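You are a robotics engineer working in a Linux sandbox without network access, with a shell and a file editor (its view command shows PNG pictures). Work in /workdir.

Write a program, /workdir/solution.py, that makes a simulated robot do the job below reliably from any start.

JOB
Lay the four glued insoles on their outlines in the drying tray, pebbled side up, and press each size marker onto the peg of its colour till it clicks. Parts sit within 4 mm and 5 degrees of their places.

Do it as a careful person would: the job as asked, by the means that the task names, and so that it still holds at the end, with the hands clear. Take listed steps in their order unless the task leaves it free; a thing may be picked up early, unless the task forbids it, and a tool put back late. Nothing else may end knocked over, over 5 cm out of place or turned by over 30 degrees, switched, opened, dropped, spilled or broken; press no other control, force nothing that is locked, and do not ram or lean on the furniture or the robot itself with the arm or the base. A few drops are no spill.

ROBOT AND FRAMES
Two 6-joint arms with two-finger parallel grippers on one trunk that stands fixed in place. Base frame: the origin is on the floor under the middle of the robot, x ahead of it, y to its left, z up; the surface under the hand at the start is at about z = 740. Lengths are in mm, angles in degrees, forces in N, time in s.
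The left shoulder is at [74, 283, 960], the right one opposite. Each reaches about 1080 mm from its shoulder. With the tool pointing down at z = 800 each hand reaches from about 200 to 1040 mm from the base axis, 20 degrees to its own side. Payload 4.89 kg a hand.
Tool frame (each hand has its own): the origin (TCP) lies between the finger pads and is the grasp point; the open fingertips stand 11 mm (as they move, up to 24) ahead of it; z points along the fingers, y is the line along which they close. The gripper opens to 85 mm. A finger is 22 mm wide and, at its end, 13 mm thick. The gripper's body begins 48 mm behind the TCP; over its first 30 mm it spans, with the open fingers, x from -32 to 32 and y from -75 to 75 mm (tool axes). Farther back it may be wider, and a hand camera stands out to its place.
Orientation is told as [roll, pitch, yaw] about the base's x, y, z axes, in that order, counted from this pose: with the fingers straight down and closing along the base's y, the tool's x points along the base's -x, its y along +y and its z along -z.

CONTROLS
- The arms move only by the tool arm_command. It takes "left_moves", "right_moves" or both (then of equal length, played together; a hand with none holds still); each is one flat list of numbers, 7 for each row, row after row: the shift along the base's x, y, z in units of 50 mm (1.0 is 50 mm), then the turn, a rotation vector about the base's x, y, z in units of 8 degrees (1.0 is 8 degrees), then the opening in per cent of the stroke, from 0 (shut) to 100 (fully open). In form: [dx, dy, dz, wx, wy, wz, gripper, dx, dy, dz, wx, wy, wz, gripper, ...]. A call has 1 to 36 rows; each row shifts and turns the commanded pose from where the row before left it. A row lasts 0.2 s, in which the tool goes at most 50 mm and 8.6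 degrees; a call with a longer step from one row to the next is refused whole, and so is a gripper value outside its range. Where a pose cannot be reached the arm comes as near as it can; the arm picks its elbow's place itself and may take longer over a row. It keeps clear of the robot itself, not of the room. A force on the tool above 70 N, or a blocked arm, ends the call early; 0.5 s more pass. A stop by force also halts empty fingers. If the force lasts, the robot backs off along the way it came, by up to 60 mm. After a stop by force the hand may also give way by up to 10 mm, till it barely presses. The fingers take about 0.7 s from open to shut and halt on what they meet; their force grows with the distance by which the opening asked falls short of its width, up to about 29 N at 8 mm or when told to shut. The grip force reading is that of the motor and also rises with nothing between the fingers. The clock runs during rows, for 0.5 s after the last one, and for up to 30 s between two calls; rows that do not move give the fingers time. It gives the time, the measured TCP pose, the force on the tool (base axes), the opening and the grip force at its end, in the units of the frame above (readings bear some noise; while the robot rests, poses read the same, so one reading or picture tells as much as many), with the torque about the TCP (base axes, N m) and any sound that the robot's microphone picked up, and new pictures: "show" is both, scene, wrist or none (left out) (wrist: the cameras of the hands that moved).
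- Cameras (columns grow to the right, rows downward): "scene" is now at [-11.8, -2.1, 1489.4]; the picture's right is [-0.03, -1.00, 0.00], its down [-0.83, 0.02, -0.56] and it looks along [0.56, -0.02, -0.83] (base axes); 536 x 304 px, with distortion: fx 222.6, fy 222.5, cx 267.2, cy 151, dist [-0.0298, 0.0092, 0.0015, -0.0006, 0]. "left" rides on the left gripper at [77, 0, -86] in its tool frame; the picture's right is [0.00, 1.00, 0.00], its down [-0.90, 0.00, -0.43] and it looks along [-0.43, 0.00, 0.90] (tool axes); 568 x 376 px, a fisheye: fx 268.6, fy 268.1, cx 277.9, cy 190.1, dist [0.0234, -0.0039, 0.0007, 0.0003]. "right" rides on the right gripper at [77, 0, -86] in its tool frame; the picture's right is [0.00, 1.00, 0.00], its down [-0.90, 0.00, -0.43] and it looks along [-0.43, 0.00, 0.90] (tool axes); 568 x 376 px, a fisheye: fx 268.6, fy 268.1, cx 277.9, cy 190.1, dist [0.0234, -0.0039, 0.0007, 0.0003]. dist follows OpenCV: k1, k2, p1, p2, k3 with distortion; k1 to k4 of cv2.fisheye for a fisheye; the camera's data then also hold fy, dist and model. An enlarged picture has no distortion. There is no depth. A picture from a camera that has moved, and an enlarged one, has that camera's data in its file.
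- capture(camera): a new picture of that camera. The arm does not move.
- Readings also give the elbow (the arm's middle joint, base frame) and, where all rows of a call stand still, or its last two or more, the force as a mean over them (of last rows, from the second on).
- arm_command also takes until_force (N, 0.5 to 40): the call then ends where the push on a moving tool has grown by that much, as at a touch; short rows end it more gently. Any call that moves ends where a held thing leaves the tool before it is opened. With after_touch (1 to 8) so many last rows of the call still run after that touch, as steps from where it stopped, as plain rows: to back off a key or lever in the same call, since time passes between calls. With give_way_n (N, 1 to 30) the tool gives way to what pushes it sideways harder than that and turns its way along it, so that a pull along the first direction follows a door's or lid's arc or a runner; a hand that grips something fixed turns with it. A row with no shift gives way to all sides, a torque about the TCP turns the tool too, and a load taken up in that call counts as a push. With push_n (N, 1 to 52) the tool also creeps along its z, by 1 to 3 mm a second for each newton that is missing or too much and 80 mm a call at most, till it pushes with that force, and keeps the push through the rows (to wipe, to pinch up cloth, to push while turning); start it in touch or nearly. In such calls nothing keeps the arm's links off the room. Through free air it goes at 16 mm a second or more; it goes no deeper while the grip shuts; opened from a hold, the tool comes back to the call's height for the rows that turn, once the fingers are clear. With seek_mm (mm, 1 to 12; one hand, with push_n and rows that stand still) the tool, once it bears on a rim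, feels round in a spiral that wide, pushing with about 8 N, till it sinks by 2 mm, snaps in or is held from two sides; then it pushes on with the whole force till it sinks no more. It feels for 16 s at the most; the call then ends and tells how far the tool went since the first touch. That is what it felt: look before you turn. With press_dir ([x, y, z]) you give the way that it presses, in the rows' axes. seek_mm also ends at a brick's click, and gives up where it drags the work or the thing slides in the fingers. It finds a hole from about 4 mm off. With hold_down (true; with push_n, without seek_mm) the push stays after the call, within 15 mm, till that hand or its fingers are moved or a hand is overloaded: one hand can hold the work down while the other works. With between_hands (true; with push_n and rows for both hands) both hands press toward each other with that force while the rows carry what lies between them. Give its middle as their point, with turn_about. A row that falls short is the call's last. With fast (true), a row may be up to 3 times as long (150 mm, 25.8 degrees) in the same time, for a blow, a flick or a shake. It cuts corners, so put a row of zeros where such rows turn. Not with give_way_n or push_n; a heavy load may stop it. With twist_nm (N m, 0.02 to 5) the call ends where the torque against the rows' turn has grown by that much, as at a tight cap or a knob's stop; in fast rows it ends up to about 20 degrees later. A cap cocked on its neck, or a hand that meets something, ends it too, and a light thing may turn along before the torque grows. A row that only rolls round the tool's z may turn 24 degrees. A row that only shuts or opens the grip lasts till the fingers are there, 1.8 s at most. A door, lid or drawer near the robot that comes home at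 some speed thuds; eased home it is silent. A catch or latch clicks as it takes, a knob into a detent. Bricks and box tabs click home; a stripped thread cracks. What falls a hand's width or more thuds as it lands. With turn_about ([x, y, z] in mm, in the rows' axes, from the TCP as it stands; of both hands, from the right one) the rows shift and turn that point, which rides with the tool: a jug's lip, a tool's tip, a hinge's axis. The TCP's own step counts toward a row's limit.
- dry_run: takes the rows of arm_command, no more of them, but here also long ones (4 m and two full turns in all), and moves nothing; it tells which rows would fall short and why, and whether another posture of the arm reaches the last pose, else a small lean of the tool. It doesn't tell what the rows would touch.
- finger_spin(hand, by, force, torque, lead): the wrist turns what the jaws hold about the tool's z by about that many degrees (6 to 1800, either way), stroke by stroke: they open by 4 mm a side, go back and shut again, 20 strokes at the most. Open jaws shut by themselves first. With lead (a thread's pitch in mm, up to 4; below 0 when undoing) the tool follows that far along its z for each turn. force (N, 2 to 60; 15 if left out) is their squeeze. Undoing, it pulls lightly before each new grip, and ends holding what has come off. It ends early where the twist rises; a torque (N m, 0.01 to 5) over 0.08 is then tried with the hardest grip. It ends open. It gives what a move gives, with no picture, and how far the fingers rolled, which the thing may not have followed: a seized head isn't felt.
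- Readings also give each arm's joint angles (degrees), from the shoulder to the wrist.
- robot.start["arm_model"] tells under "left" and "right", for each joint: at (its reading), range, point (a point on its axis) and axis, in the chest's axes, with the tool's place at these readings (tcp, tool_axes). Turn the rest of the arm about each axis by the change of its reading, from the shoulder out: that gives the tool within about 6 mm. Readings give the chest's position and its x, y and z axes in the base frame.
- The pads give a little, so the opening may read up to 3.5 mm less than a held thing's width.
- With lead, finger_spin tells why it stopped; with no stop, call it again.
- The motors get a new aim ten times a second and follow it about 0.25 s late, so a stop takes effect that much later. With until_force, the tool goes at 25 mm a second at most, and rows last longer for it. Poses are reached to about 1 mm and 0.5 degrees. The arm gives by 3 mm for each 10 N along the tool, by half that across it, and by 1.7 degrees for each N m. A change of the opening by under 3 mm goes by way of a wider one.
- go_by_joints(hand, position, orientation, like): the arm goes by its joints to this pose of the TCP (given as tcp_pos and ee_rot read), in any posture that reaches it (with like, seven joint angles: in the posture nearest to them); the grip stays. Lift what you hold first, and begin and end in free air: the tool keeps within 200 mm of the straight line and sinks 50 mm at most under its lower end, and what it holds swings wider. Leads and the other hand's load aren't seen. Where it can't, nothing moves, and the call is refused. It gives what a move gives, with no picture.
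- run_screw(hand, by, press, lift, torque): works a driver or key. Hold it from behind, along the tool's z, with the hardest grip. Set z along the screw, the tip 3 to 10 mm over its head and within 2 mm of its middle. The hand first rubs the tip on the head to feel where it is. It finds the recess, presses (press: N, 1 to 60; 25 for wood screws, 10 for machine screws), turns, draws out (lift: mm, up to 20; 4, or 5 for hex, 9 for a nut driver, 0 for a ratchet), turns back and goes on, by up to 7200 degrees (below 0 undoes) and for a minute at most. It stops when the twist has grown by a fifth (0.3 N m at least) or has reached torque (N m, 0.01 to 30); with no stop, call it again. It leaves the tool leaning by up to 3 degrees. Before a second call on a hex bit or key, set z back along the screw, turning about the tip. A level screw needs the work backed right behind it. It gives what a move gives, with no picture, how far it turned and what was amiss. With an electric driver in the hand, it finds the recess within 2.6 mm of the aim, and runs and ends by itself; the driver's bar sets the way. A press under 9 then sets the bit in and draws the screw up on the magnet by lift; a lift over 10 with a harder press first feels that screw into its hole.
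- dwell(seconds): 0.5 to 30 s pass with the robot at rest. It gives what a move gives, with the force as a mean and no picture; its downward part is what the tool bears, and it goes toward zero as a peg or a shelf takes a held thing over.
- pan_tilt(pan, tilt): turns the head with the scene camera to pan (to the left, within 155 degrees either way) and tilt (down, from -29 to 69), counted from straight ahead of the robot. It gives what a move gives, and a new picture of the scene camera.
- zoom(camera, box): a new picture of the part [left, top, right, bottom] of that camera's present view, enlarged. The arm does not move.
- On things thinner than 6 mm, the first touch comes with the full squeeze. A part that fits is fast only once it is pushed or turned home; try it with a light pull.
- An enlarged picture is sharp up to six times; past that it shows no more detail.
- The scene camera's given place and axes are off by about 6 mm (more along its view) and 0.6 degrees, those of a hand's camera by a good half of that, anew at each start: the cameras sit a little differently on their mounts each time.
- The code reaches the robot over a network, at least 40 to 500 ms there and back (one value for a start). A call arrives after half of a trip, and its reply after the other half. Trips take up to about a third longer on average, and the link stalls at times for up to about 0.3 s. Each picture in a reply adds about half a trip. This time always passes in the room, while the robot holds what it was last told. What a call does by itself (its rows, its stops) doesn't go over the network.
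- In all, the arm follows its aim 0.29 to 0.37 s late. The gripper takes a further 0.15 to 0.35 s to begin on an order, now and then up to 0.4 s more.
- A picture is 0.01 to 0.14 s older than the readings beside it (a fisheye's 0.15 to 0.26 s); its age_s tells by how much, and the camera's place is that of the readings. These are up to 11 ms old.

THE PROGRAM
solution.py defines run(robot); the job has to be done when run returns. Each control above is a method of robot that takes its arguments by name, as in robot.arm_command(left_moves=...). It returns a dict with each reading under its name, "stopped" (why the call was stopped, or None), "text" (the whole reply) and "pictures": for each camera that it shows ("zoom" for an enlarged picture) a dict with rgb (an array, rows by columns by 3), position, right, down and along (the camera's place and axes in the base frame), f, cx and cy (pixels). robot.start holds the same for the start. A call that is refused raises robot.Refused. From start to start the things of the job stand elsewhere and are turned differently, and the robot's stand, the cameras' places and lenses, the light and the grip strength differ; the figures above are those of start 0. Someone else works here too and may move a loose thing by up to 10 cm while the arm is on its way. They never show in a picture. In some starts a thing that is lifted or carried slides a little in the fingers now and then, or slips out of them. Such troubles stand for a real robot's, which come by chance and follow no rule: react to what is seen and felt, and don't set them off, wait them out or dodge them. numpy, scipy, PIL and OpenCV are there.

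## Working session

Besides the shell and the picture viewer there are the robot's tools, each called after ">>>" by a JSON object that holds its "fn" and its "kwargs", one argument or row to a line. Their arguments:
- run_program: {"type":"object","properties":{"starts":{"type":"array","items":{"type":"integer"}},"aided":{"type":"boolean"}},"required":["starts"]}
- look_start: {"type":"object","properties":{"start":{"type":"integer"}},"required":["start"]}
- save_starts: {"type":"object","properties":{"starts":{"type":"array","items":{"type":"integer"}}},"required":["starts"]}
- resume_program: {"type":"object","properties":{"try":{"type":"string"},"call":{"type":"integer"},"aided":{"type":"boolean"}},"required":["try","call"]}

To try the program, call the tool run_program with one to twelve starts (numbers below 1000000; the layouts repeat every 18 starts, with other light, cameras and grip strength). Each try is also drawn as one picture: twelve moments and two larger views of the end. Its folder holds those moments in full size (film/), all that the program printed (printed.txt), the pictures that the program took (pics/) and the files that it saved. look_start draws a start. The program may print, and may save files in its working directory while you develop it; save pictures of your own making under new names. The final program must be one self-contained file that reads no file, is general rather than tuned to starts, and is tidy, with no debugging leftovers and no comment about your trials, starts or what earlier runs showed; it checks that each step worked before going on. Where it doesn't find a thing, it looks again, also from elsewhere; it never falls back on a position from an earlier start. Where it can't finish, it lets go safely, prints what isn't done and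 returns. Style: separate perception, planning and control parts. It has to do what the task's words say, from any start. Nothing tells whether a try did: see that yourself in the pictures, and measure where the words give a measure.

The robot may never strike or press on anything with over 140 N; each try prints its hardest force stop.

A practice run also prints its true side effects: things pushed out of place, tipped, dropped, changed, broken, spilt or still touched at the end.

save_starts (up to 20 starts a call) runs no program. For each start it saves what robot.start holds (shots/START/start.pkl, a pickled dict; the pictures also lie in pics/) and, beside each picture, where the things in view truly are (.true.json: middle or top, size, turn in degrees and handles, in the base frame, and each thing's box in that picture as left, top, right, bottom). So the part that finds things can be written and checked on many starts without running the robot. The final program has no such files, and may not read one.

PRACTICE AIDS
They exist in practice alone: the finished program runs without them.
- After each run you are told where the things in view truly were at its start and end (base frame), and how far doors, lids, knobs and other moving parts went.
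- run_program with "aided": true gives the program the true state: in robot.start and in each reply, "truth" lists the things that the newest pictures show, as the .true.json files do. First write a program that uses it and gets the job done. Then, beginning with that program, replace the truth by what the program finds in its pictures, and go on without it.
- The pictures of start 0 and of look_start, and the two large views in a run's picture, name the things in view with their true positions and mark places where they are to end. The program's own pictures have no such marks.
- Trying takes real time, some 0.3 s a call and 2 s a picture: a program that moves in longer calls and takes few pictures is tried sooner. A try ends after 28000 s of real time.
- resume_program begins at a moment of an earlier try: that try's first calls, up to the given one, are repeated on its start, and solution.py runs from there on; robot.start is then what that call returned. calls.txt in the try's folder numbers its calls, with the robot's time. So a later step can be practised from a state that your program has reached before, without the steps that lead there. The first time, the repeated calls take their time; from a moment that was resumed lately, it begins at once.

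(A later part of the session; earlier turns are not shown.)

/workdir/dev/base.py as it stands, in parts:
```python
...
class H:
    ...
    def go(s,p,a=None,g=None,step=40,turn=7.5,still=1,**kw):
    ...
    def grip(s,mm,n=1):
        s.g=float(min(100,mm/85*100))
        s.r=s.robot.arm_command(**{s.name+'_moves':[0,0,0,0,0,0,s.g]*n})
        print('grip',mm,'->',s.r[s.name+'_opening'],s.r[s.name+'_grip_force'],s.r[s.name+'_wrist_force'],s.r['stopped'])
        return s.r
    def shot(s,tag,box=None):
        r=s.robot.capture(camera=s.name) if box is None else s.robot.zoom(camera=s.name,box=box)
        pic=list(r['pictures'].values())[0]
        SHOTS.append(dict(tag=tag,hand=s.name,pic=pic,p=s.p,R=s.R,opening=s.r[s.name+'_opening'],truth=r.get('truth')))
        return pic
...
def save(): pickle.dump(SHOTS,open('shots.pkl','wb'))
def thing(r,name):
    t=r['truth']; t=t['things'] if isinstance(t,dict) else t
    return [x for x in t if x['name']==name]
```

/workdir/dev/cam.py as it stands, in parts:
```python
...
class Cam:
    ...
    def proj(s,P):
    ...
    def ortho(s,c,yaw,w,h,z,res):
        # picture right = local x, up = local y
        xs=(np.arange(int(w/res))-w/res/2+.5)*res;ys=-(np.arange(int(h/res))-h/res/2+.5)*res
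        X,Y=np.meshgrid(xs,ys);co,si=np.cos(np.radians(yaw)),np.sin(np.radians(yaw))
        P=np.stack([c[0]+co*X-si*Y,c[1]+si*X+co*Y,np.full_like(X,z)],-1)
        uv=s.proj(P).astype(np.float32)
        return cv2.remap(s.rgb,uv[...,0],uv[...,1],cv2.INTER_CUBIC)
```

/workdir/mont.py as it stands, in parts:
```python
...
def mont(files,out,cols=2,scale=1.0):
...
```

View /workdir/pics/a.png

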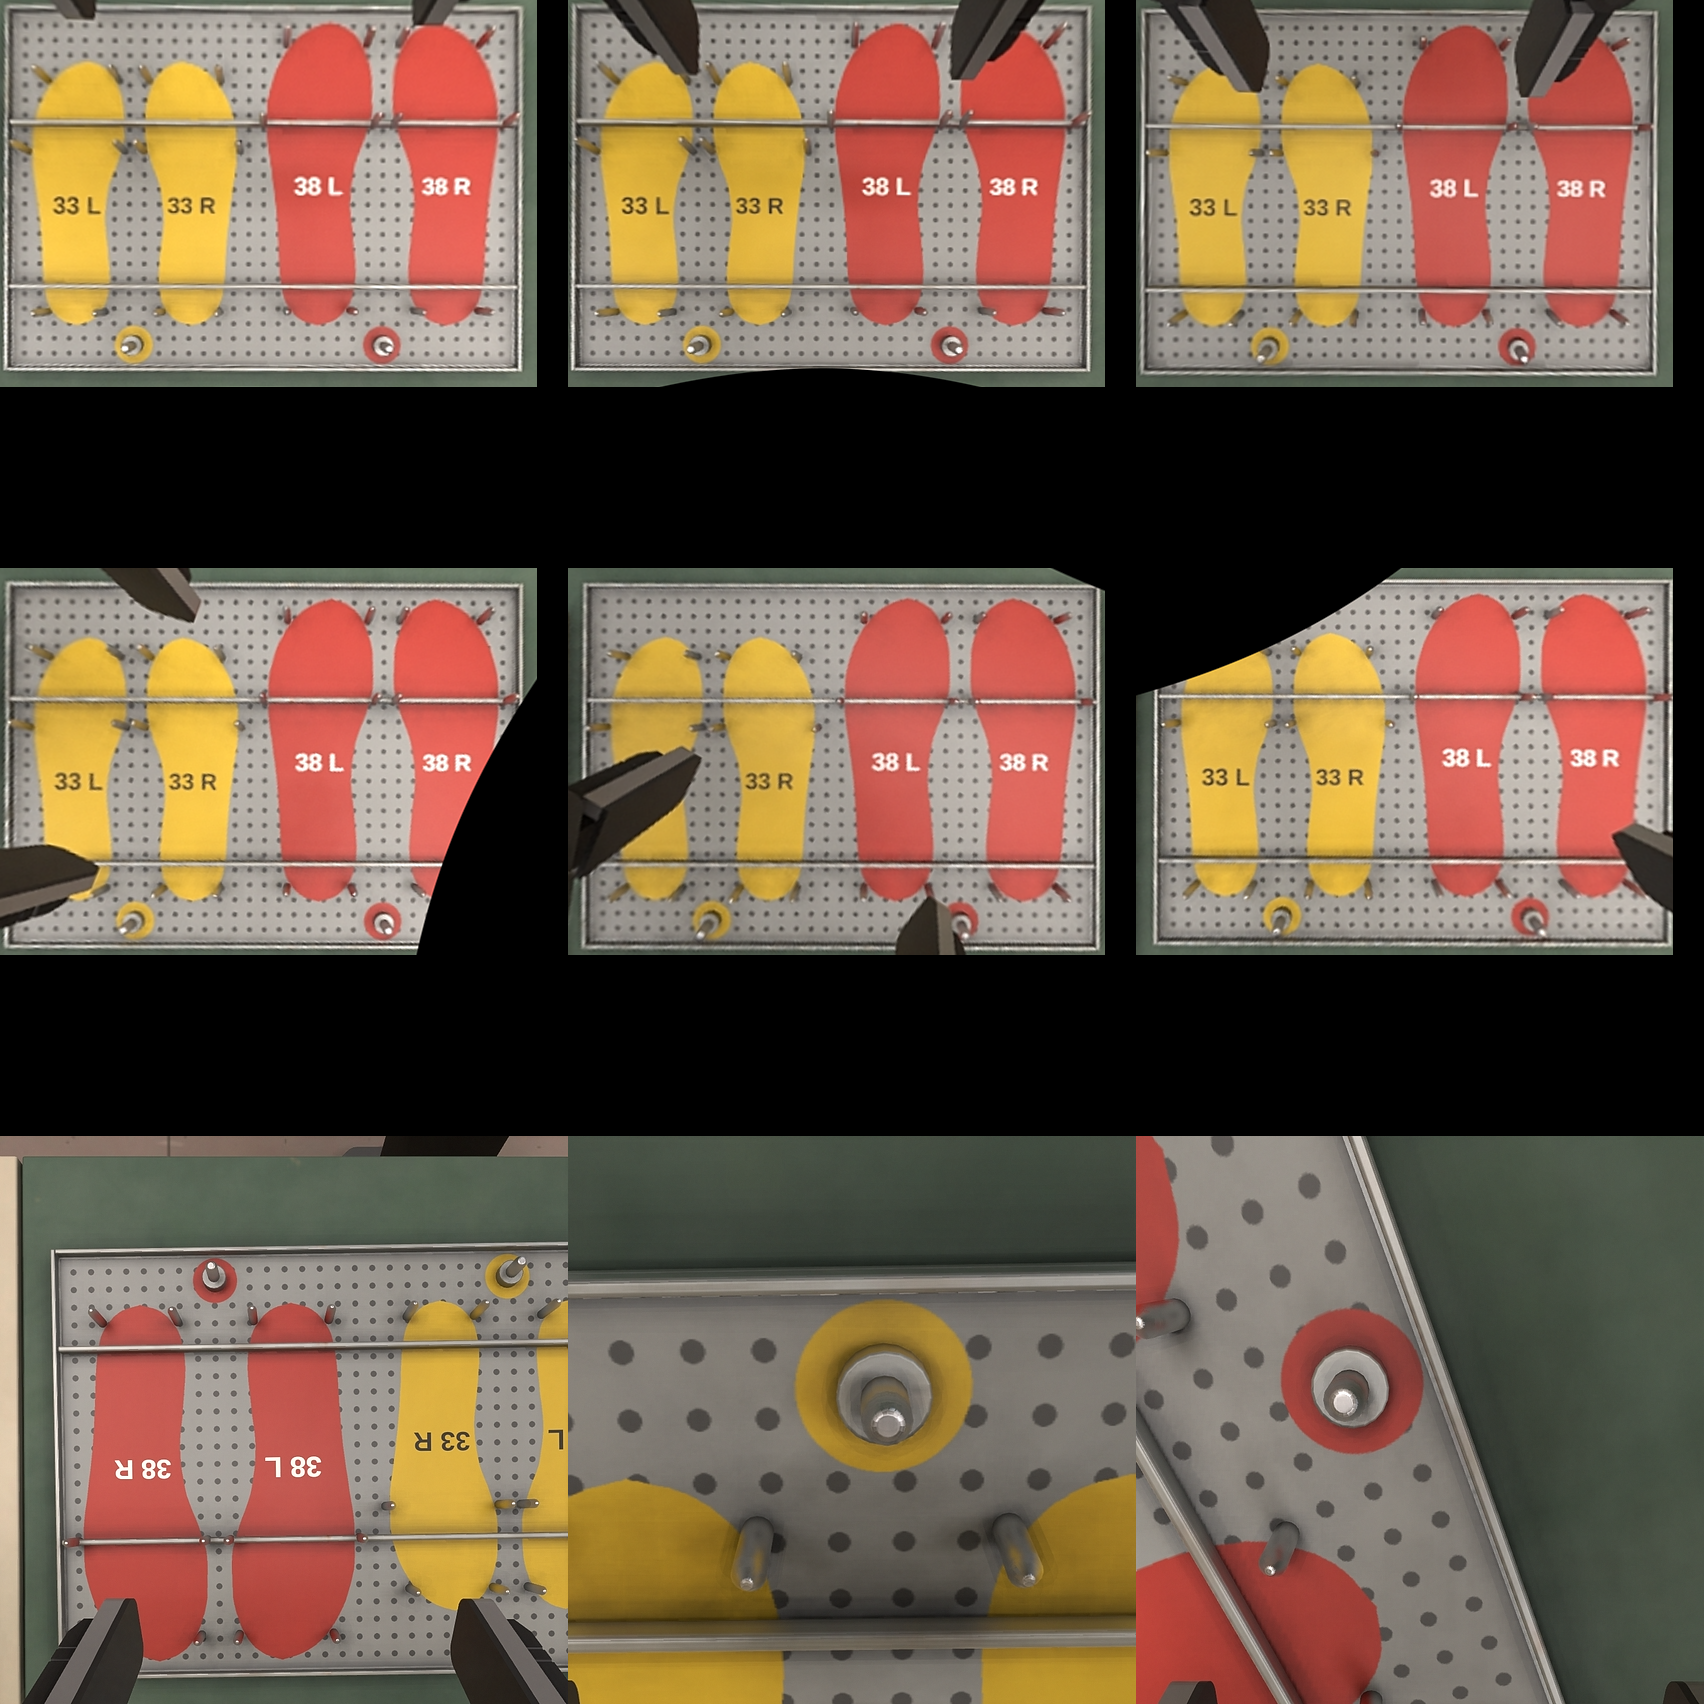

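```bash
cd /workdir/dev; cat > a2.py <<'E'
import pickle,sys;sys.path.append('..')
from cam import *;from mont import mont
from scipy.optimize import least_squares
from scipy import ndimage as ni
S=pickle.load(open('../runs/004_start0/shots.pkl','rb'))
res=.5;W,Hh=430,310
def o2l(uv): return np.stack([(uv[...,0]-W/res/2+.5)*res,-(uv[...,1]-Hh/res/2+.5)*res],-1)
def l2w(xy,c,yaw,z):
    co,si=np.cos(np.radians(yaw)),np.sin(np.radians(yaw))
    return np.stack([c[0]+co*xy[...,0]-si*xy[...,1],c[1]+si*xy[...,0]+co*xy[...,1],np.zeros(xy.shape[:-1])+z],-1)
def col(o):
    o=o.astype(np.float32);return np.clip((o[...,0]-o[...,2])/(o.sum(-1)+30)*4,0,1).astype(np.float32)
obs=[];ref=None
for i in range(14):
    c=Cam(S[i]['pic']);o=c.ortho((538,-197),-89,W,Hh,743,res)
    if ref is None: ref=col(o)
    mask=ni.binary_erosion(o.max(-1)>75,iterations=1); mask=ni.binary_erosion(ni.binary_closing(mask,iterations=5),iterations=8).astype(np.uint8)
    M=np.eye(3,dtype=np.float32)
    for g in (31,7):
        cc,M=cv2.findTransformECC(ref,col(o),M,cv2.MOTION_HOMOGRAPHY,(3,100,1e-6),mask,g)
    g=o.astype(np.float32).mean(-1)
    d=ni.gaussian_filter(g,5)-ni.gaussian_filter(g,2.2)
    pk=(d==ni.maximum_filter(d,11))&(d>6)&(ni.maximum_filter(col(o),17)<.35)&(mask>0)
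    ys,xs=np.nonzero(pk);pts=[]
    for y,x in zip(ys,xs):
        if min(y,x)<10 or y>610 or x>850: continue
        w=np.clip(d[y-6:y+7,x-6:x+7]-d[y,x]*.3,0,None);m=ni.center_of_mass(w)
        yy,xx=np.mgrid[-6:7,-6:7];C=np.cov(np.array([yy.ravel(),xx.ravel()]),aweights=w.ravel());e=np.linalg.eigvalsh(C)
        if e[1]/e[0]<1.6: pts.append((x-6+m[1],y-6+m[0]))
    pts=np.array(pts);q=cv2.perspectiveTransform(pts[None],np.linalg.inv(M))[0]
    obs.append((i,c.proj(l2w(o2l(pts),(538,-197),-89,743)),o2l(q)))
    print(i,cc,len(pts))
q=obs[0][2]
for ax in (0,1):
    ps=np.arange(10,14,.005);a=[np.exp(2j*np.pi*q[:,ax]/p).mean() for p in ps];k=np.argmax(np.abs(a));print(ps[k],abs(a[k]),np.angle(a[k])/2/np.pi*ps[k])
pickle.dump(obs,open('dots.pkl','wb'))
E
python3 a2.py
```

```text
0 1.000000296116775 249
1 0.995469979299582 237
2 0.9836186748166855 230
3 0.9859436159375593 223
4 0.9915793922216268 209
5 0.9803300686829657 233
6 0.9913261472611951 211
7 0.9829917597316051 199
8 0.9875846170271806 242
9 0.9876537661932816 217
10 0.978625324171103 143
11 0.9817919864826379 196
12 0.9805044759948126 215
13 0.978701994522441 154
11.910000000000299 0.9827967530914864 -4.166835083790412
11.910000000000299 0.9655044285076971 3.1791408538114125
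```

```bash
cd /workdir/dev; cat > a3.py <<'E'
import pickle,sys;sys.path.append('..')
from cam import *;from mont import mont
from scipy.optimize import least_squares
np.set_printoptions(precision=3,suppress=True,linewidth=160)
S=pickle.load(open('../runs/004_start0/shots.pkl','rb'));obs=pickle.load(open('dots.pkl','rb'))
def l2w(xy,c,yaw,z):
    co,si=np.cos(np.radians(yaw)),np.sin(np.radians(yaw))
    return np.stack([c[0]+co*xy[...,0]-si*xy[...,1],c[1]+si*xy[...,0]+co*xy[...,1],np.zeros(xy.shape[:-1])+z],-1)
O=[]
for i,uv,q in obs:
    g=(q-(-4.167,3.179))/11.91;k=np.round(g);ok=np.abs(g-k).max(1)<.15;O.append((i,uv[ok],k[ok]))
def f(x):
    return np.concatenate([(Cam(S[i]['pic'],x[:6]).proj(l2w(k*x[10],x[6:8],x[8],x[9]))-uv).ravel() for i,uv,k in O])
r=least_squares(f,[0,0,0,0,0,0,541,-193,-89,743,12],loss='soft_l1',f_scale=.2,x_scale=[1,1,1,.2,.2,.2,1,1,.2,1,.05]);x=r.x
print(x,np.median(np.abs(r.fun)))
C={}
for i,uv,k in O:
    P=l2w(k*x[10],x[6:8],x[8],x[9])
    r=least_squares(lambda y:(Cam(S[i]['pic'],x[:6]+y).proj(P)-uv).ravel(),np.zeros(6),loss='soft_l1',f_scale=.2)
    print(i,len(k),r.x,np.median(np.abs(r.fun)));C[i]=x[:6]+r.x
pickle.dump((x,C),open('cal0.pkl','wb'))
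ims=[Cam(S[i]['pic'],C[i]).ortho(x[6:8],x[8],430,310,x[9],0.25) for i in range(14)]
A=np.array(ims,np.float32);A[A.max(-1)<60]=np.nan
m=np.nan_to_num(np.nanmedian(A,0)).astype(np.uint8);cv2.imwrite('mosaic.png',m[...,::-1])
E
python3 a3.py
```

```text
[  -4.027   -1.197   -5.159   -0.046   -0.156   -0.041  538.568 -197.373  -89.177  745.21    11.993] 0.15154537892141207
0 246 [ 0.113 -0.34  -0.16  -0.069  0.046  0.021] 0.052025473474131445
1 234 [ 0.009 -0.156 -0.139 -0.066  0.05  -0.005] 0.05739791775593517
2 197 [ 0.073  0.305 -0.034 -0.001  0.028  0.007] 0.04253820809721276
3 183 [-0.308 -0.544 -0.273 -0.104  0.078 -0.   ] 0.05600951773654117
4 209 [-0.168  0.509  0.093  0.07   0.04  -0.028] 0.052730890215642034
5 161 [-0.184  0.72   0.376  0.105  0.046  0.005] 0.04769186979347495
6 208 [-0.261 -0.133  0.158 -0.001  0.078  0.016] 0.04600602902966955
7 137 [-0.633  0.072  0.084  0.036  0.14   0.034] 0.060976964572745374
8 241 [-0.249 -0.217 -0.143 -0.053  0.076 -0.   ] 0.07633062568504556
9 216 [-0.352 -0.17  -0.141 -0.066  0.047  0.034] 0.046167830402524146
10 143 [-0.702 -0.602  0.339 -0.044  0.113  0.031] 0.061142838780483544
11 187 [-0.647 -0.066  0.231  0.004  0.065  0.014] 0.054143468992236876
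12 183 [-0.309 -0.029  0.21  -0.015  0.014  0.023] 0.04980281918928142
13 113 [-0.259  0.006  0.087  0.023  0.014  0.015] 0.05015133001117533
```

View /workdir/dev/mosaic.png

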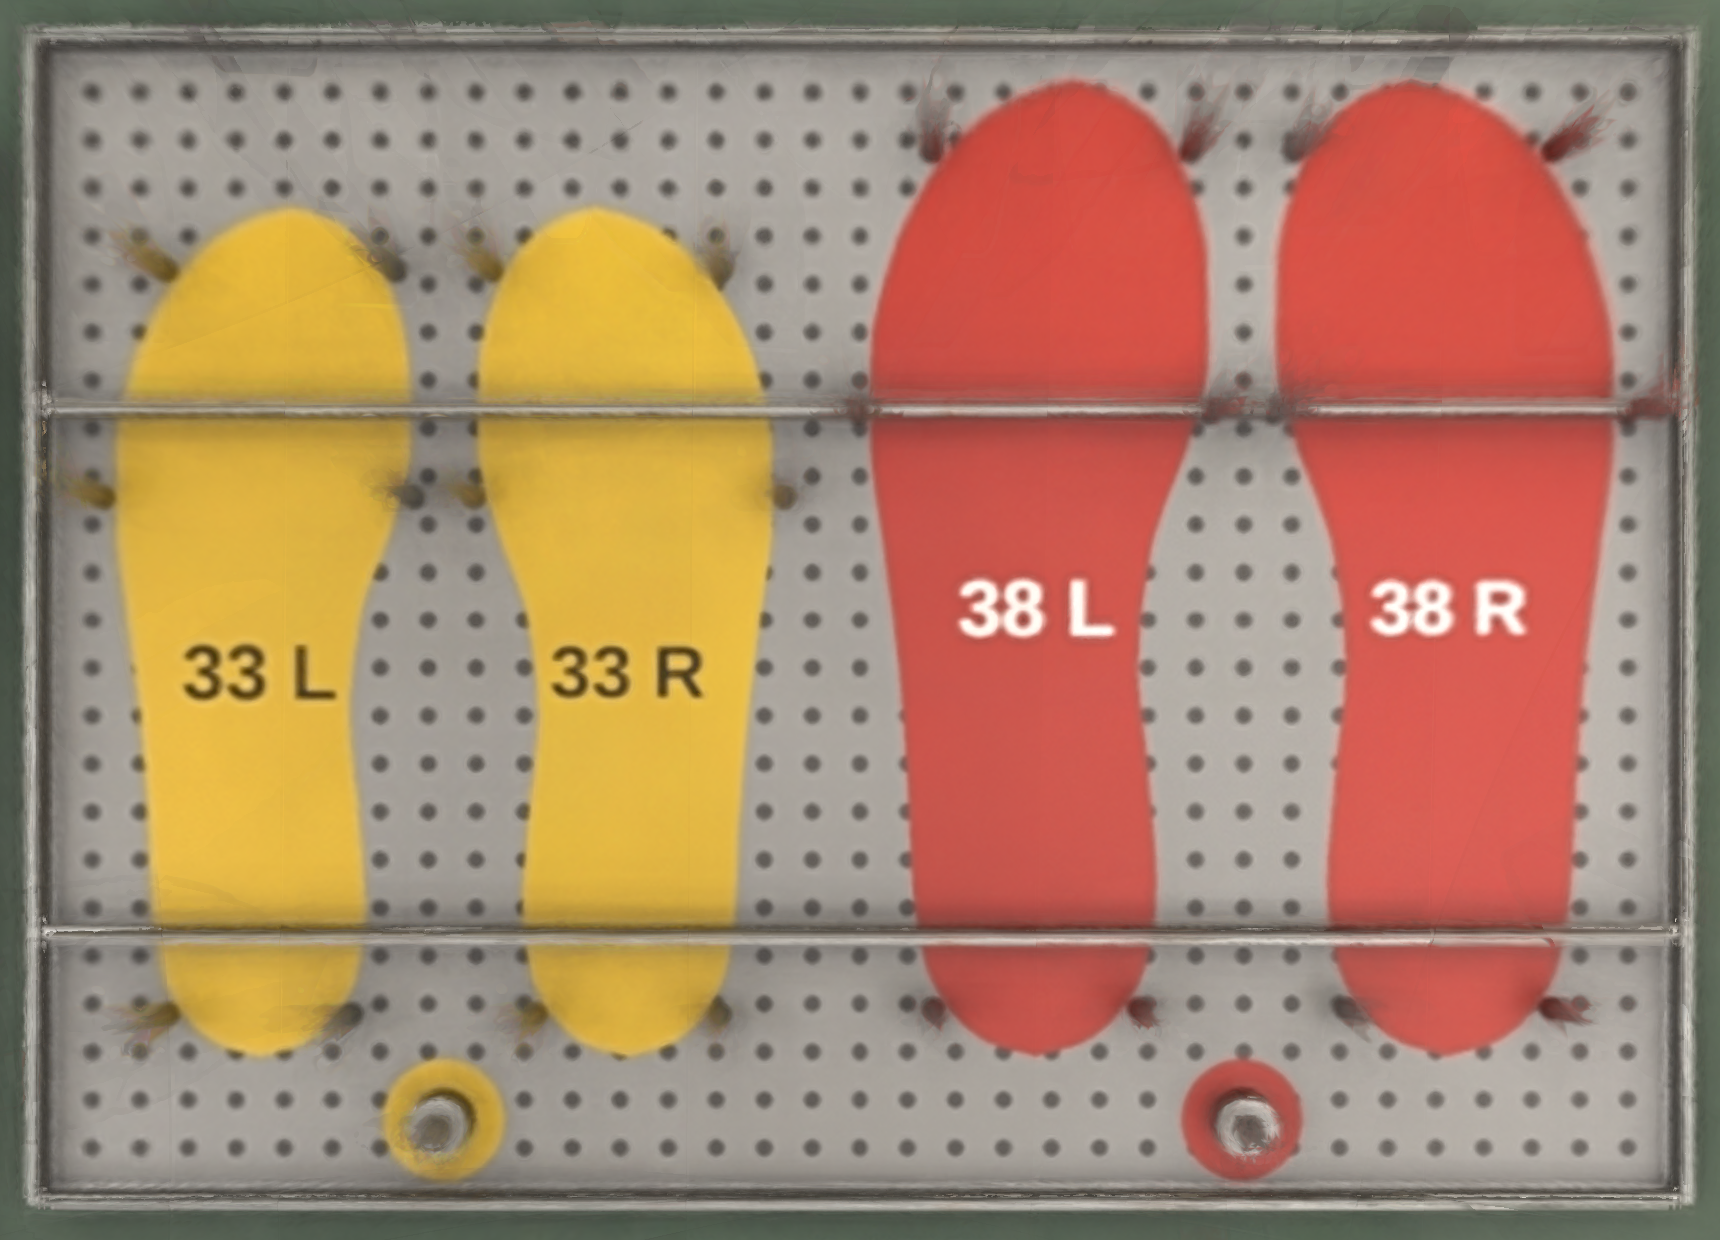

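```bash
cd /workdir/dev; cat > a4.py <<'E'
import pickle,sys;sys.path.append('..')
from cam import *;from mont import mont
from scipy import ndimage as ni
np.set_printoptions(precision=2,suppress=True,linewidth=200)
m=cv2.imread('mosaic.png')[...,::-1].astype(np.float32)
ch=m[...,0]-m[...,2]
def samp(x,y): return ni.map_coordinates(ch,[ -y/.25+619.5, x/.25+859.5],order=1)
out={}
for name,cx,y0,y1 in [('33L',-149,-109,103),('33R',-58.5,-109,103),('38L',45,-109,135),('38R',146,-109,135)]:
    pts=[]
    mask=(ch>70).astype(np.uint8);mask=cv2.morphologyEx(mask,cv2.MORPH_CLOSE,np.ones((1,1)))
    rows=[]
    for y in np.arange(y0-1,y1+2,.5):
        xs=np.arange(cx-48,cx+48,.05);v=samp(xs,np.full_like(xs,y));top=np.percentile(v,99)
        on=v>(top+5)/2
        if top<70: continue
        lab,n=ni.label(ni.binary_closing(on,np.ones(300)) if -25<y<20 else on);k=np.argmax(np.bincount(lab)[1:])+1;ii=np.nonzero(lab==k)[0]
        rows.append((y,xs[ii[0]],xs[ii[-1]]))
    out[name]=np.array(rows)
    r=out[name];print(name,r[0],r[-1],r[:,1].min(),r[:,2].max())
for y in np.arange(-108,136,6):
    print(y,*[ (r[np.argmin(abs(r[:,0]-y)),1:]) for r in out.values()])
pickle.dump(out,open('outl.pkl','wb'))
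for cx in (-104,95.5):
    a=np.linspace(0,2*np.pi,90);rr=np.arange(12,17,.02);P=[]
    for t in a:
        v=samp(cx+rr*np.cos(t),-125+rr*np.sin(t));k=np.argmax(v<v[:30].mean()/2);P.append((cx+rr[k]*np.cos(t),-125+rr[k]*np.sin(t)))
    P=np.array(P);s=np.linalg.lstsq(np.c_[2*P,np.ones(90)],(P**2).sum(1))[0];print(s[:2],np.sqrt(s[2]+s[0]**2+s[1]**2))
S=pickle.load(open('../runs/004_start0/shots.pkl','rb'))
mont([S[i]['pic']['rgb'][...,::-1] for i in (19,21,23,26,27,29,30,31,32)],'../pics/a.png',3)
E
python3 a4.py
```

```text
33L [-110.   -108.75 -101.05] [ 103.  -147.7 -137.4] -186.3999999999976 -101.04999999997818
33R [-110.  -106.5  -98.6] [103.   -71.45 -61.05] -106.5 -21.950000000004806
38L [-108.5    39.5    47.85] [134.5  47.2  58.7] 2.64999999999998 87.24999999999967
38R [-108.5  142.1  151.9] [134.  131.2 143. ] 103.84999999999967 189.19999999999482
-108 [-156.3 -143.7] [-64.65 -51.7 ] [38.35 49.95] [141.3 152.8]
-102 [-165.95 -134.8 ] [-73.95 -42.1 ] [26.9 61.1] [130.05 164.15]
-96 [-171.2 -130.1] [-79.25 -37.45] [21.7 66.8] [126.7 169.5]
-90 [-173.35 -126.5 ] [-81.5  -34.45] [17.9  69.95] [121.05 172.85]
-84 [-174.95 -124.9 ] [-83.05 -32.85] [15.95 71.9 ] [119.1  174.95]
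-78 [-174.75 -123.7 ] [-84.15 -31.45] [14.35 73.75] [117.15 176.15]
-72 [-176.7 -123.6] [-84.2 -31.1] [13.8  73.95] [116.9  177.35]
-66 [-177.05 -123.95] [-84.2 -30.9] [13.1  74.25] [116.7  177.75]
-60 [-177.45 -124.3 ] [-83.7 -30.6] [12.85 74.05] [116.85 178.05]
-54 [-177.75 -124.85] [-83.25 -30.4 ] [12.45 73.55] [117.4 178.5]
-48 [-178.05 -125.35] [-82.6  -29.95] [12.3 73.1] [118.  178.8]
-42 [-178.45 -126.  ] [-81.9 -29.5] [11.95 72.55] [118.45 179.05]
-36 [-178.9 -126.7] [-81.2  -29.05] [11.7  71.85] [119.2  179.45]
-30 [-179.4 -127.3] [-80.6 -28.5] [11.15 71.3 ] [119.65 179.9 ]
-24 [-179.8 -127.6] [-80.15 -27.9 ] [10.75 70.45] [120.45 180.3 ]
-18 [-180.65 -127.45] [-80.6 -27.3] [10.3  70.05] [121.  180.8]
-12 [-181.6  -126.75] [-81.15 -26.65] [ 9.8 69.7] [121.45 181.35]
-6 [-182.3 -125.9] [-81.95 -25.8 ] [ 9.05 69.85] [121.15 182.  ]
0 [-183.1 -125. ] [-83.1 -25. ] [ 8.35 70.15] [120.75 182.75]
6 [-183.85 -123.6 ] [-84.5 -24.1] [ 7.6  71.05] [120.15 183.5 ]
12 [-184.75 -121.3 ] [-86.8 -23.2] [ 6.7 71.9] [119.1  184.35]
18 [-185.55 -118.85] [-89.1 -22.4] [ 6.   73.05] [118.1 185.1]
24 [-185.7  -116.85] [-90.95 -22.15] [ 5.1 74.8] [116.4 186. ]
30 [-186.3  -116.15] [-93.15 -21.95] [ 4.1 76.9] [114.25 186.9 ]
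36 [-185.5 -113.9] [-94.1  -22.35] [ 3.3  79.15] [111.9 187.7]
42 [-185.75 -112.7 ] [-95.35 -22.05] [ 2.85 81.45] [109.7  188.25]
48 [-185.45 -112.6 ] [-95.5 -22.4] [ 2.8 83.1] [108.15 188.45]
54 [-183.35 -112.2 ] [-95.55 -23.55] [ 3.7  84.95] [109.2 187.5]
60 [-182.9 -112.6] [-95.2  -25.05] [ 2.85 86.5 ] [105.  188.3]
66 [-181.05 -113.1 ] [-94.95 -26.95] [ 2.85 87.  ] [104.15 188.3 ]
72 [-178.45 -114.2 ] [-93.85 -29.4 ] [ 3.15 87.15] [103.85 187.85]
78 [-175.3 -115.8] [-92.   -32.65] [ 4.35 87.2 ] [104.05 186.7 ]
84 [-172.  -118.1] [-90.  -36.4] [ 5.9  86.95] [104.1 185.2]
90 [-166.7  -123.15] [-86.5 -41.5] [ 7.7 86.8] [104.35 183.35]
96 [-159.95 -126.7 ] [-81.55 -48.1 ] [ 9.8  86.15] [105.  181.4]
102 [-149.5  -136.25] [-72.45 -59.55] [12.55 84.7 ] [106.35 178.65]
108 [-147.7 -137.4] [-71.45 -61.05] [15.85 82.55] [108.5 175.2]
114 [-147.7 -137.4] [-71.45 -61.05] [19.75 80.35] [110.5 171.6]
120 [-147.7 -137.4] [-71.45 -61.05] [24.8 76.8] [115.55 166.7 ]
126 [-147.7 -137.4] [-71.45 -61.05] [31.45 72.35] [119.55 160.  ]
132 [-147.7 -137.4] [-71.45 -61.05] [43.1  63.65] [127.3  149.65]
[-104.11 -125.01] 15.322078012656972
[  95.51 -124.96] 15.287741415663286
```

View /workdir/pics/a.png

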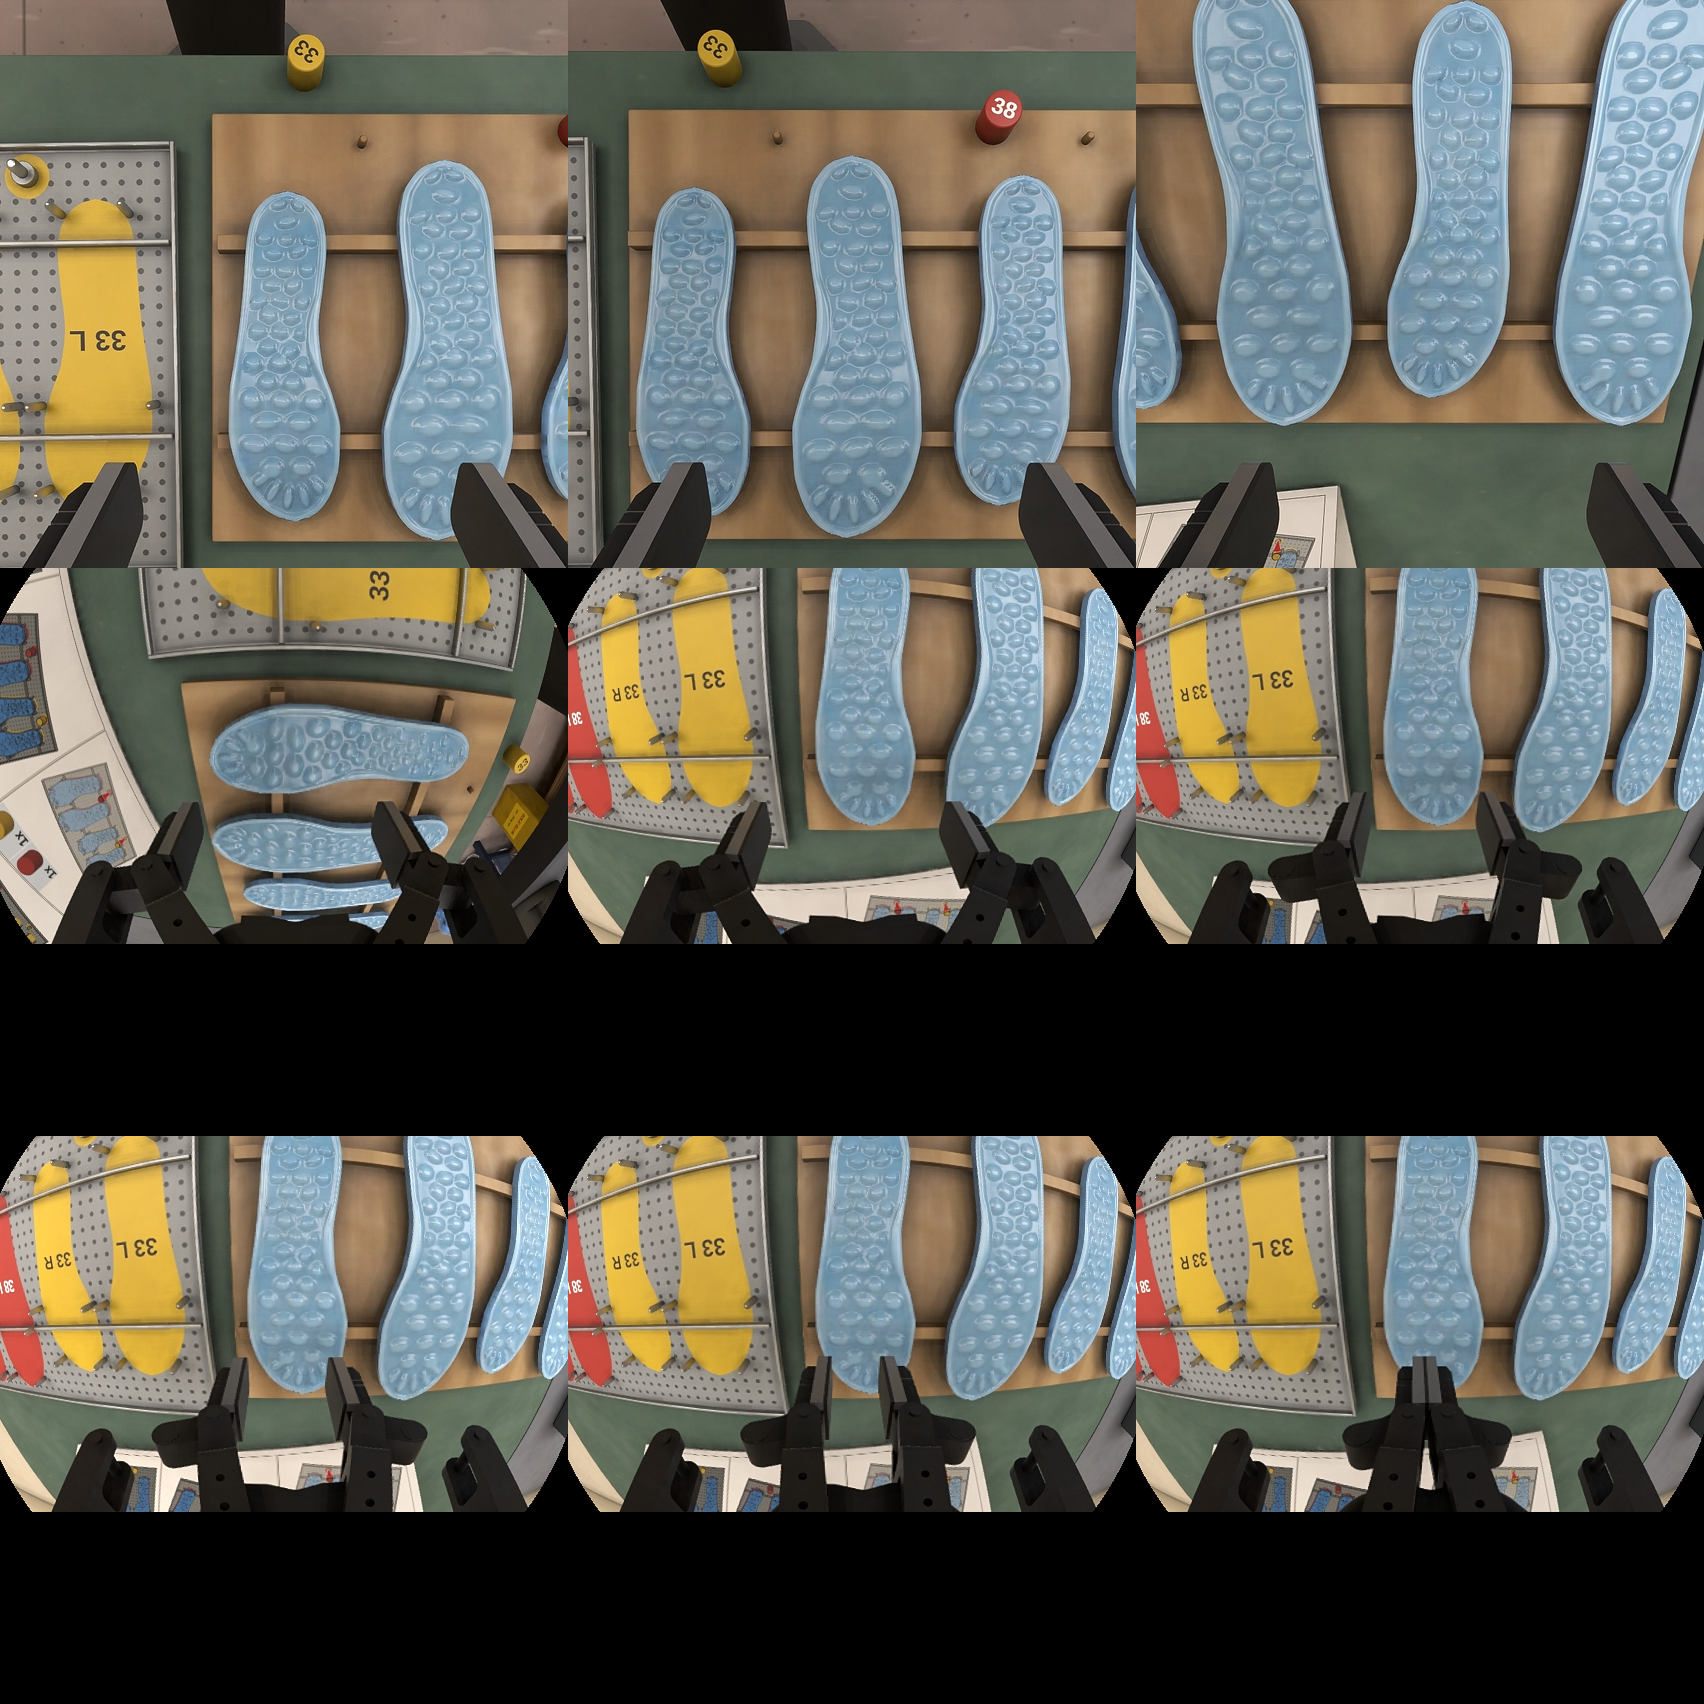

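```bash
cd /workdir/dev; cat > a5.py <<'E'
import pickle,sys;sys.path.append('..')
from cam import *;from mont import mont
from scipy import ndimage as ni
np.set_printoptions(precision=2,suppress=True,linewidth=200)
S=pickle.load(open('../runs/004_start0/shots.pkl','rb'));x,C=pickle.load(open('cal0.pkl','rb'))
def l2w(xy,z):
    xy=np.array(xy,float);c=x[6:8];co,si=np.cos(np.radians(x[8])),np.sin(np.radians(x[8]))
    return np.stack([c[0]+co*xy[...,0]-si*xy[...,1],c[1]+si*xy[...,0]+co*xy[...,1],np.zeros(xy.shape[:-1])+z],-1)
cams=[Cam(s['pic'],C.get(i,x[:6])) for i,s in enumerate(S)]
# rails: centre of the low-chroma band over the red outline
for y0 in (52,-78):
    A=[];b=[]
    for i in range(14):
        ys=np.arange(y0-14,y0+14,.1);X,Y=np.meshgrid(np.arange(30,60,1.),ys)
        uv=cams[i].proj(l2w(np.stack([X,Y],-1),745.2)).astype(np.float32);o=cv2.remap(S[i]['pic']['rgb'],uv[...,0],uv[...,1],1).astype(float)
        v=((o[...,0]-o[...,1])/(o.sum(-1)+1)).mean(1);on=ys[v<v.max()/2]
        if len(on)<10 or len(on)>80 or o.mean()<60: continue
        yc=on.mean();cp=cams[i].pos-l2w((0,0),745.2);cy=cp[:2]@(l2w((0,1),0)-l2w((0,0),0))[:2]
        A.append([1,(yc-cy)/cp[2]]);b.append(yc);print(i,yc,len(on)*.1,end=';')
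    print('\nrail',np.linalg.lstsq(np.array(A),np.array(b))[0])
ims=[]
for z in (750,755,760,764,767):
    row=[]
    for c in ((-104,-112),(-104,40)):
        A=np.array([cams[i].ortho(l2w(c,0),x[8],66,54,z,.2) for i in range(14)],np.float32);A[A.max(-1)<45]=np.nan
        row.append(np.nan_to_num(np.nanmedian(A,0)).astype(np.uint8)[...,::-1])
    ims.append(np.vstack(row))
top=np.hstack(ims)
z=[cv2.resize(S[i]['pic']['rgb'][y:y+h,x_:x_+h,::-1],(550,550),interpolation=cv2.INTER_CUBIC) for i,y,x_,h in((19,140,0,90),(10,100,400,140),(13,90,0,140))]
cv2.imwrite('../pics/a.png',np.vstack([top,np.hstack(z)]))
E
python3 a5.py 2>/dev/null
```

```text
0 54.20000000000022 4.9;1 54.65000000000024 5.2;2 52.30000000000021 4.7;3 56.30000000000025 7.5;4 53.200000000000216 4.7;5 51.95000000000021 4.4;6 53.200000000000216 4.7;7 52.00000000000021 4.3;8 54.800000000000246 5.9;9 55.000000000000234 5.9;10 52.250000000000206 4.2;11 52.20000000000021 4.3;12 52.3000000000002 4.1000000000000005;
rail [51.98  4.55]
0 -78.0000000000008 4.3;1 -78.0000000000008 3.9000000000000004;2 -79.95000000000068 4.4;3 -76.2000000000009 4.9;4 -79.30000000000072 4.3;5 -80.40000000000066 4.7;6 -79.40000000000072 4.3;7 -80.65000000000065 4.6000000000000005;8 -77.8500000000008 4.2;9 -77.90000000000082 4.3;10 -79.90000000000069 4.3;11 -79.85000000000069 4.4;12 -79.90000000000069 4.3;
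rail [-78.07   5.21]
```

View /workdir/pics/a.png

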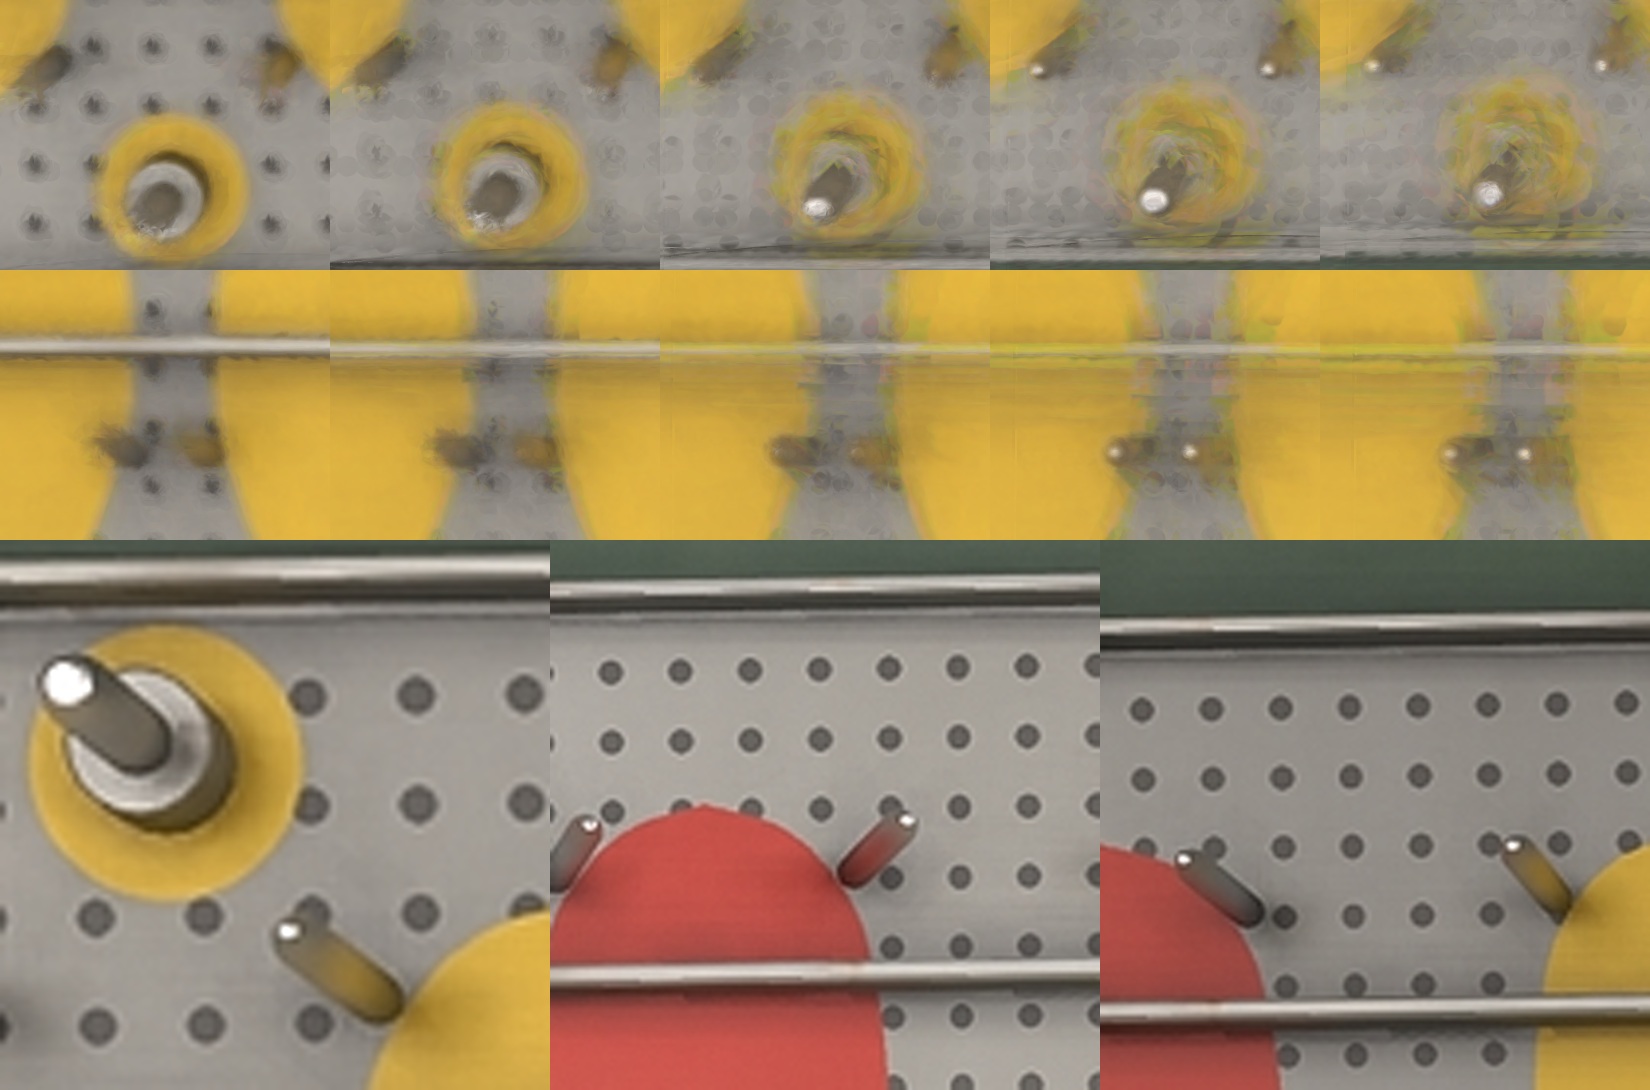

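```bash
cd /workdir/dev; cat > e2.py <<'E'
def l2w(xy,c,yaw):
    co,si=np.cos(np.radians(yaw)),np.sin(np.radians(yaw))
    return np.array([c[0]+co*xy[0]-si*xy[1],c[1]+si*xy[0]+co*xy[1]])
def settle(R,p,a):
    R.go(p,a)
    for i in range(2):
        e=np.array(p)-R.p
        if np.linalg.norm(e)<.5:break
        R.go(R.c+e,a)
def run(robot):
    R=H(robot,'right')
    R.go([720,-330,900],(0,0))
    for g in (0,24,52,62,72,85):
        R.go([720,-330,775],(0,0),g=g/.85,still=4)
        r=R.go([720,-330,745],(0,0),step=4,until_force=3,still=0)
        r=robot.dwell(seconds=.6);print('  touch',g,r['right_tcp_pos'],r['right_mean force'])
    R.go([720,-330,850],(0,0))
    g=l2w((4.4,-27),(535,80),-91)
    R.go([*g,850],(-5.5,0),g=70/.85)
    R.shot('pre')
    settle(R,[*g,800],(-5.5,0))
    R.shot('pre')
    R.go(R.c-(0,0,22),step=8)
    R.shot('pre')
    print(R.grip(0,1)['text'][:700])
    R.shot('held')
    R.go(R.c+(0,0,30),step=8)
    R.shot('held');robot.zoom(camera='scene',box=[200,100,280,180])
    print(thing(R.r,'small right insole'), R.r['text'][:600])
    t=l2w((-58.7+4.4,-2.8-27),(538.5,-197.3),-89.2)
    settle(R,[*t,808],(-5.5+1.8,0))
    R.shot('held');print(thing(robot.capture(camera='right'),'small right insole'))
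    R.go(R.c-(0,0,20),step=8)
    R.shot('held')
    r=R.go(R.c-(0,0,22),step=3,until_force=3,still=0);print(r['text'])
    R.shot('held')
    R.grip(64,1)
    R.shot('rel')
    R.go(R.c+(0,0,100),step=15)
    R.shot('rel')
    save()
E
cat base.py e2.py > ../solution.py
```

```text
(no output)
```

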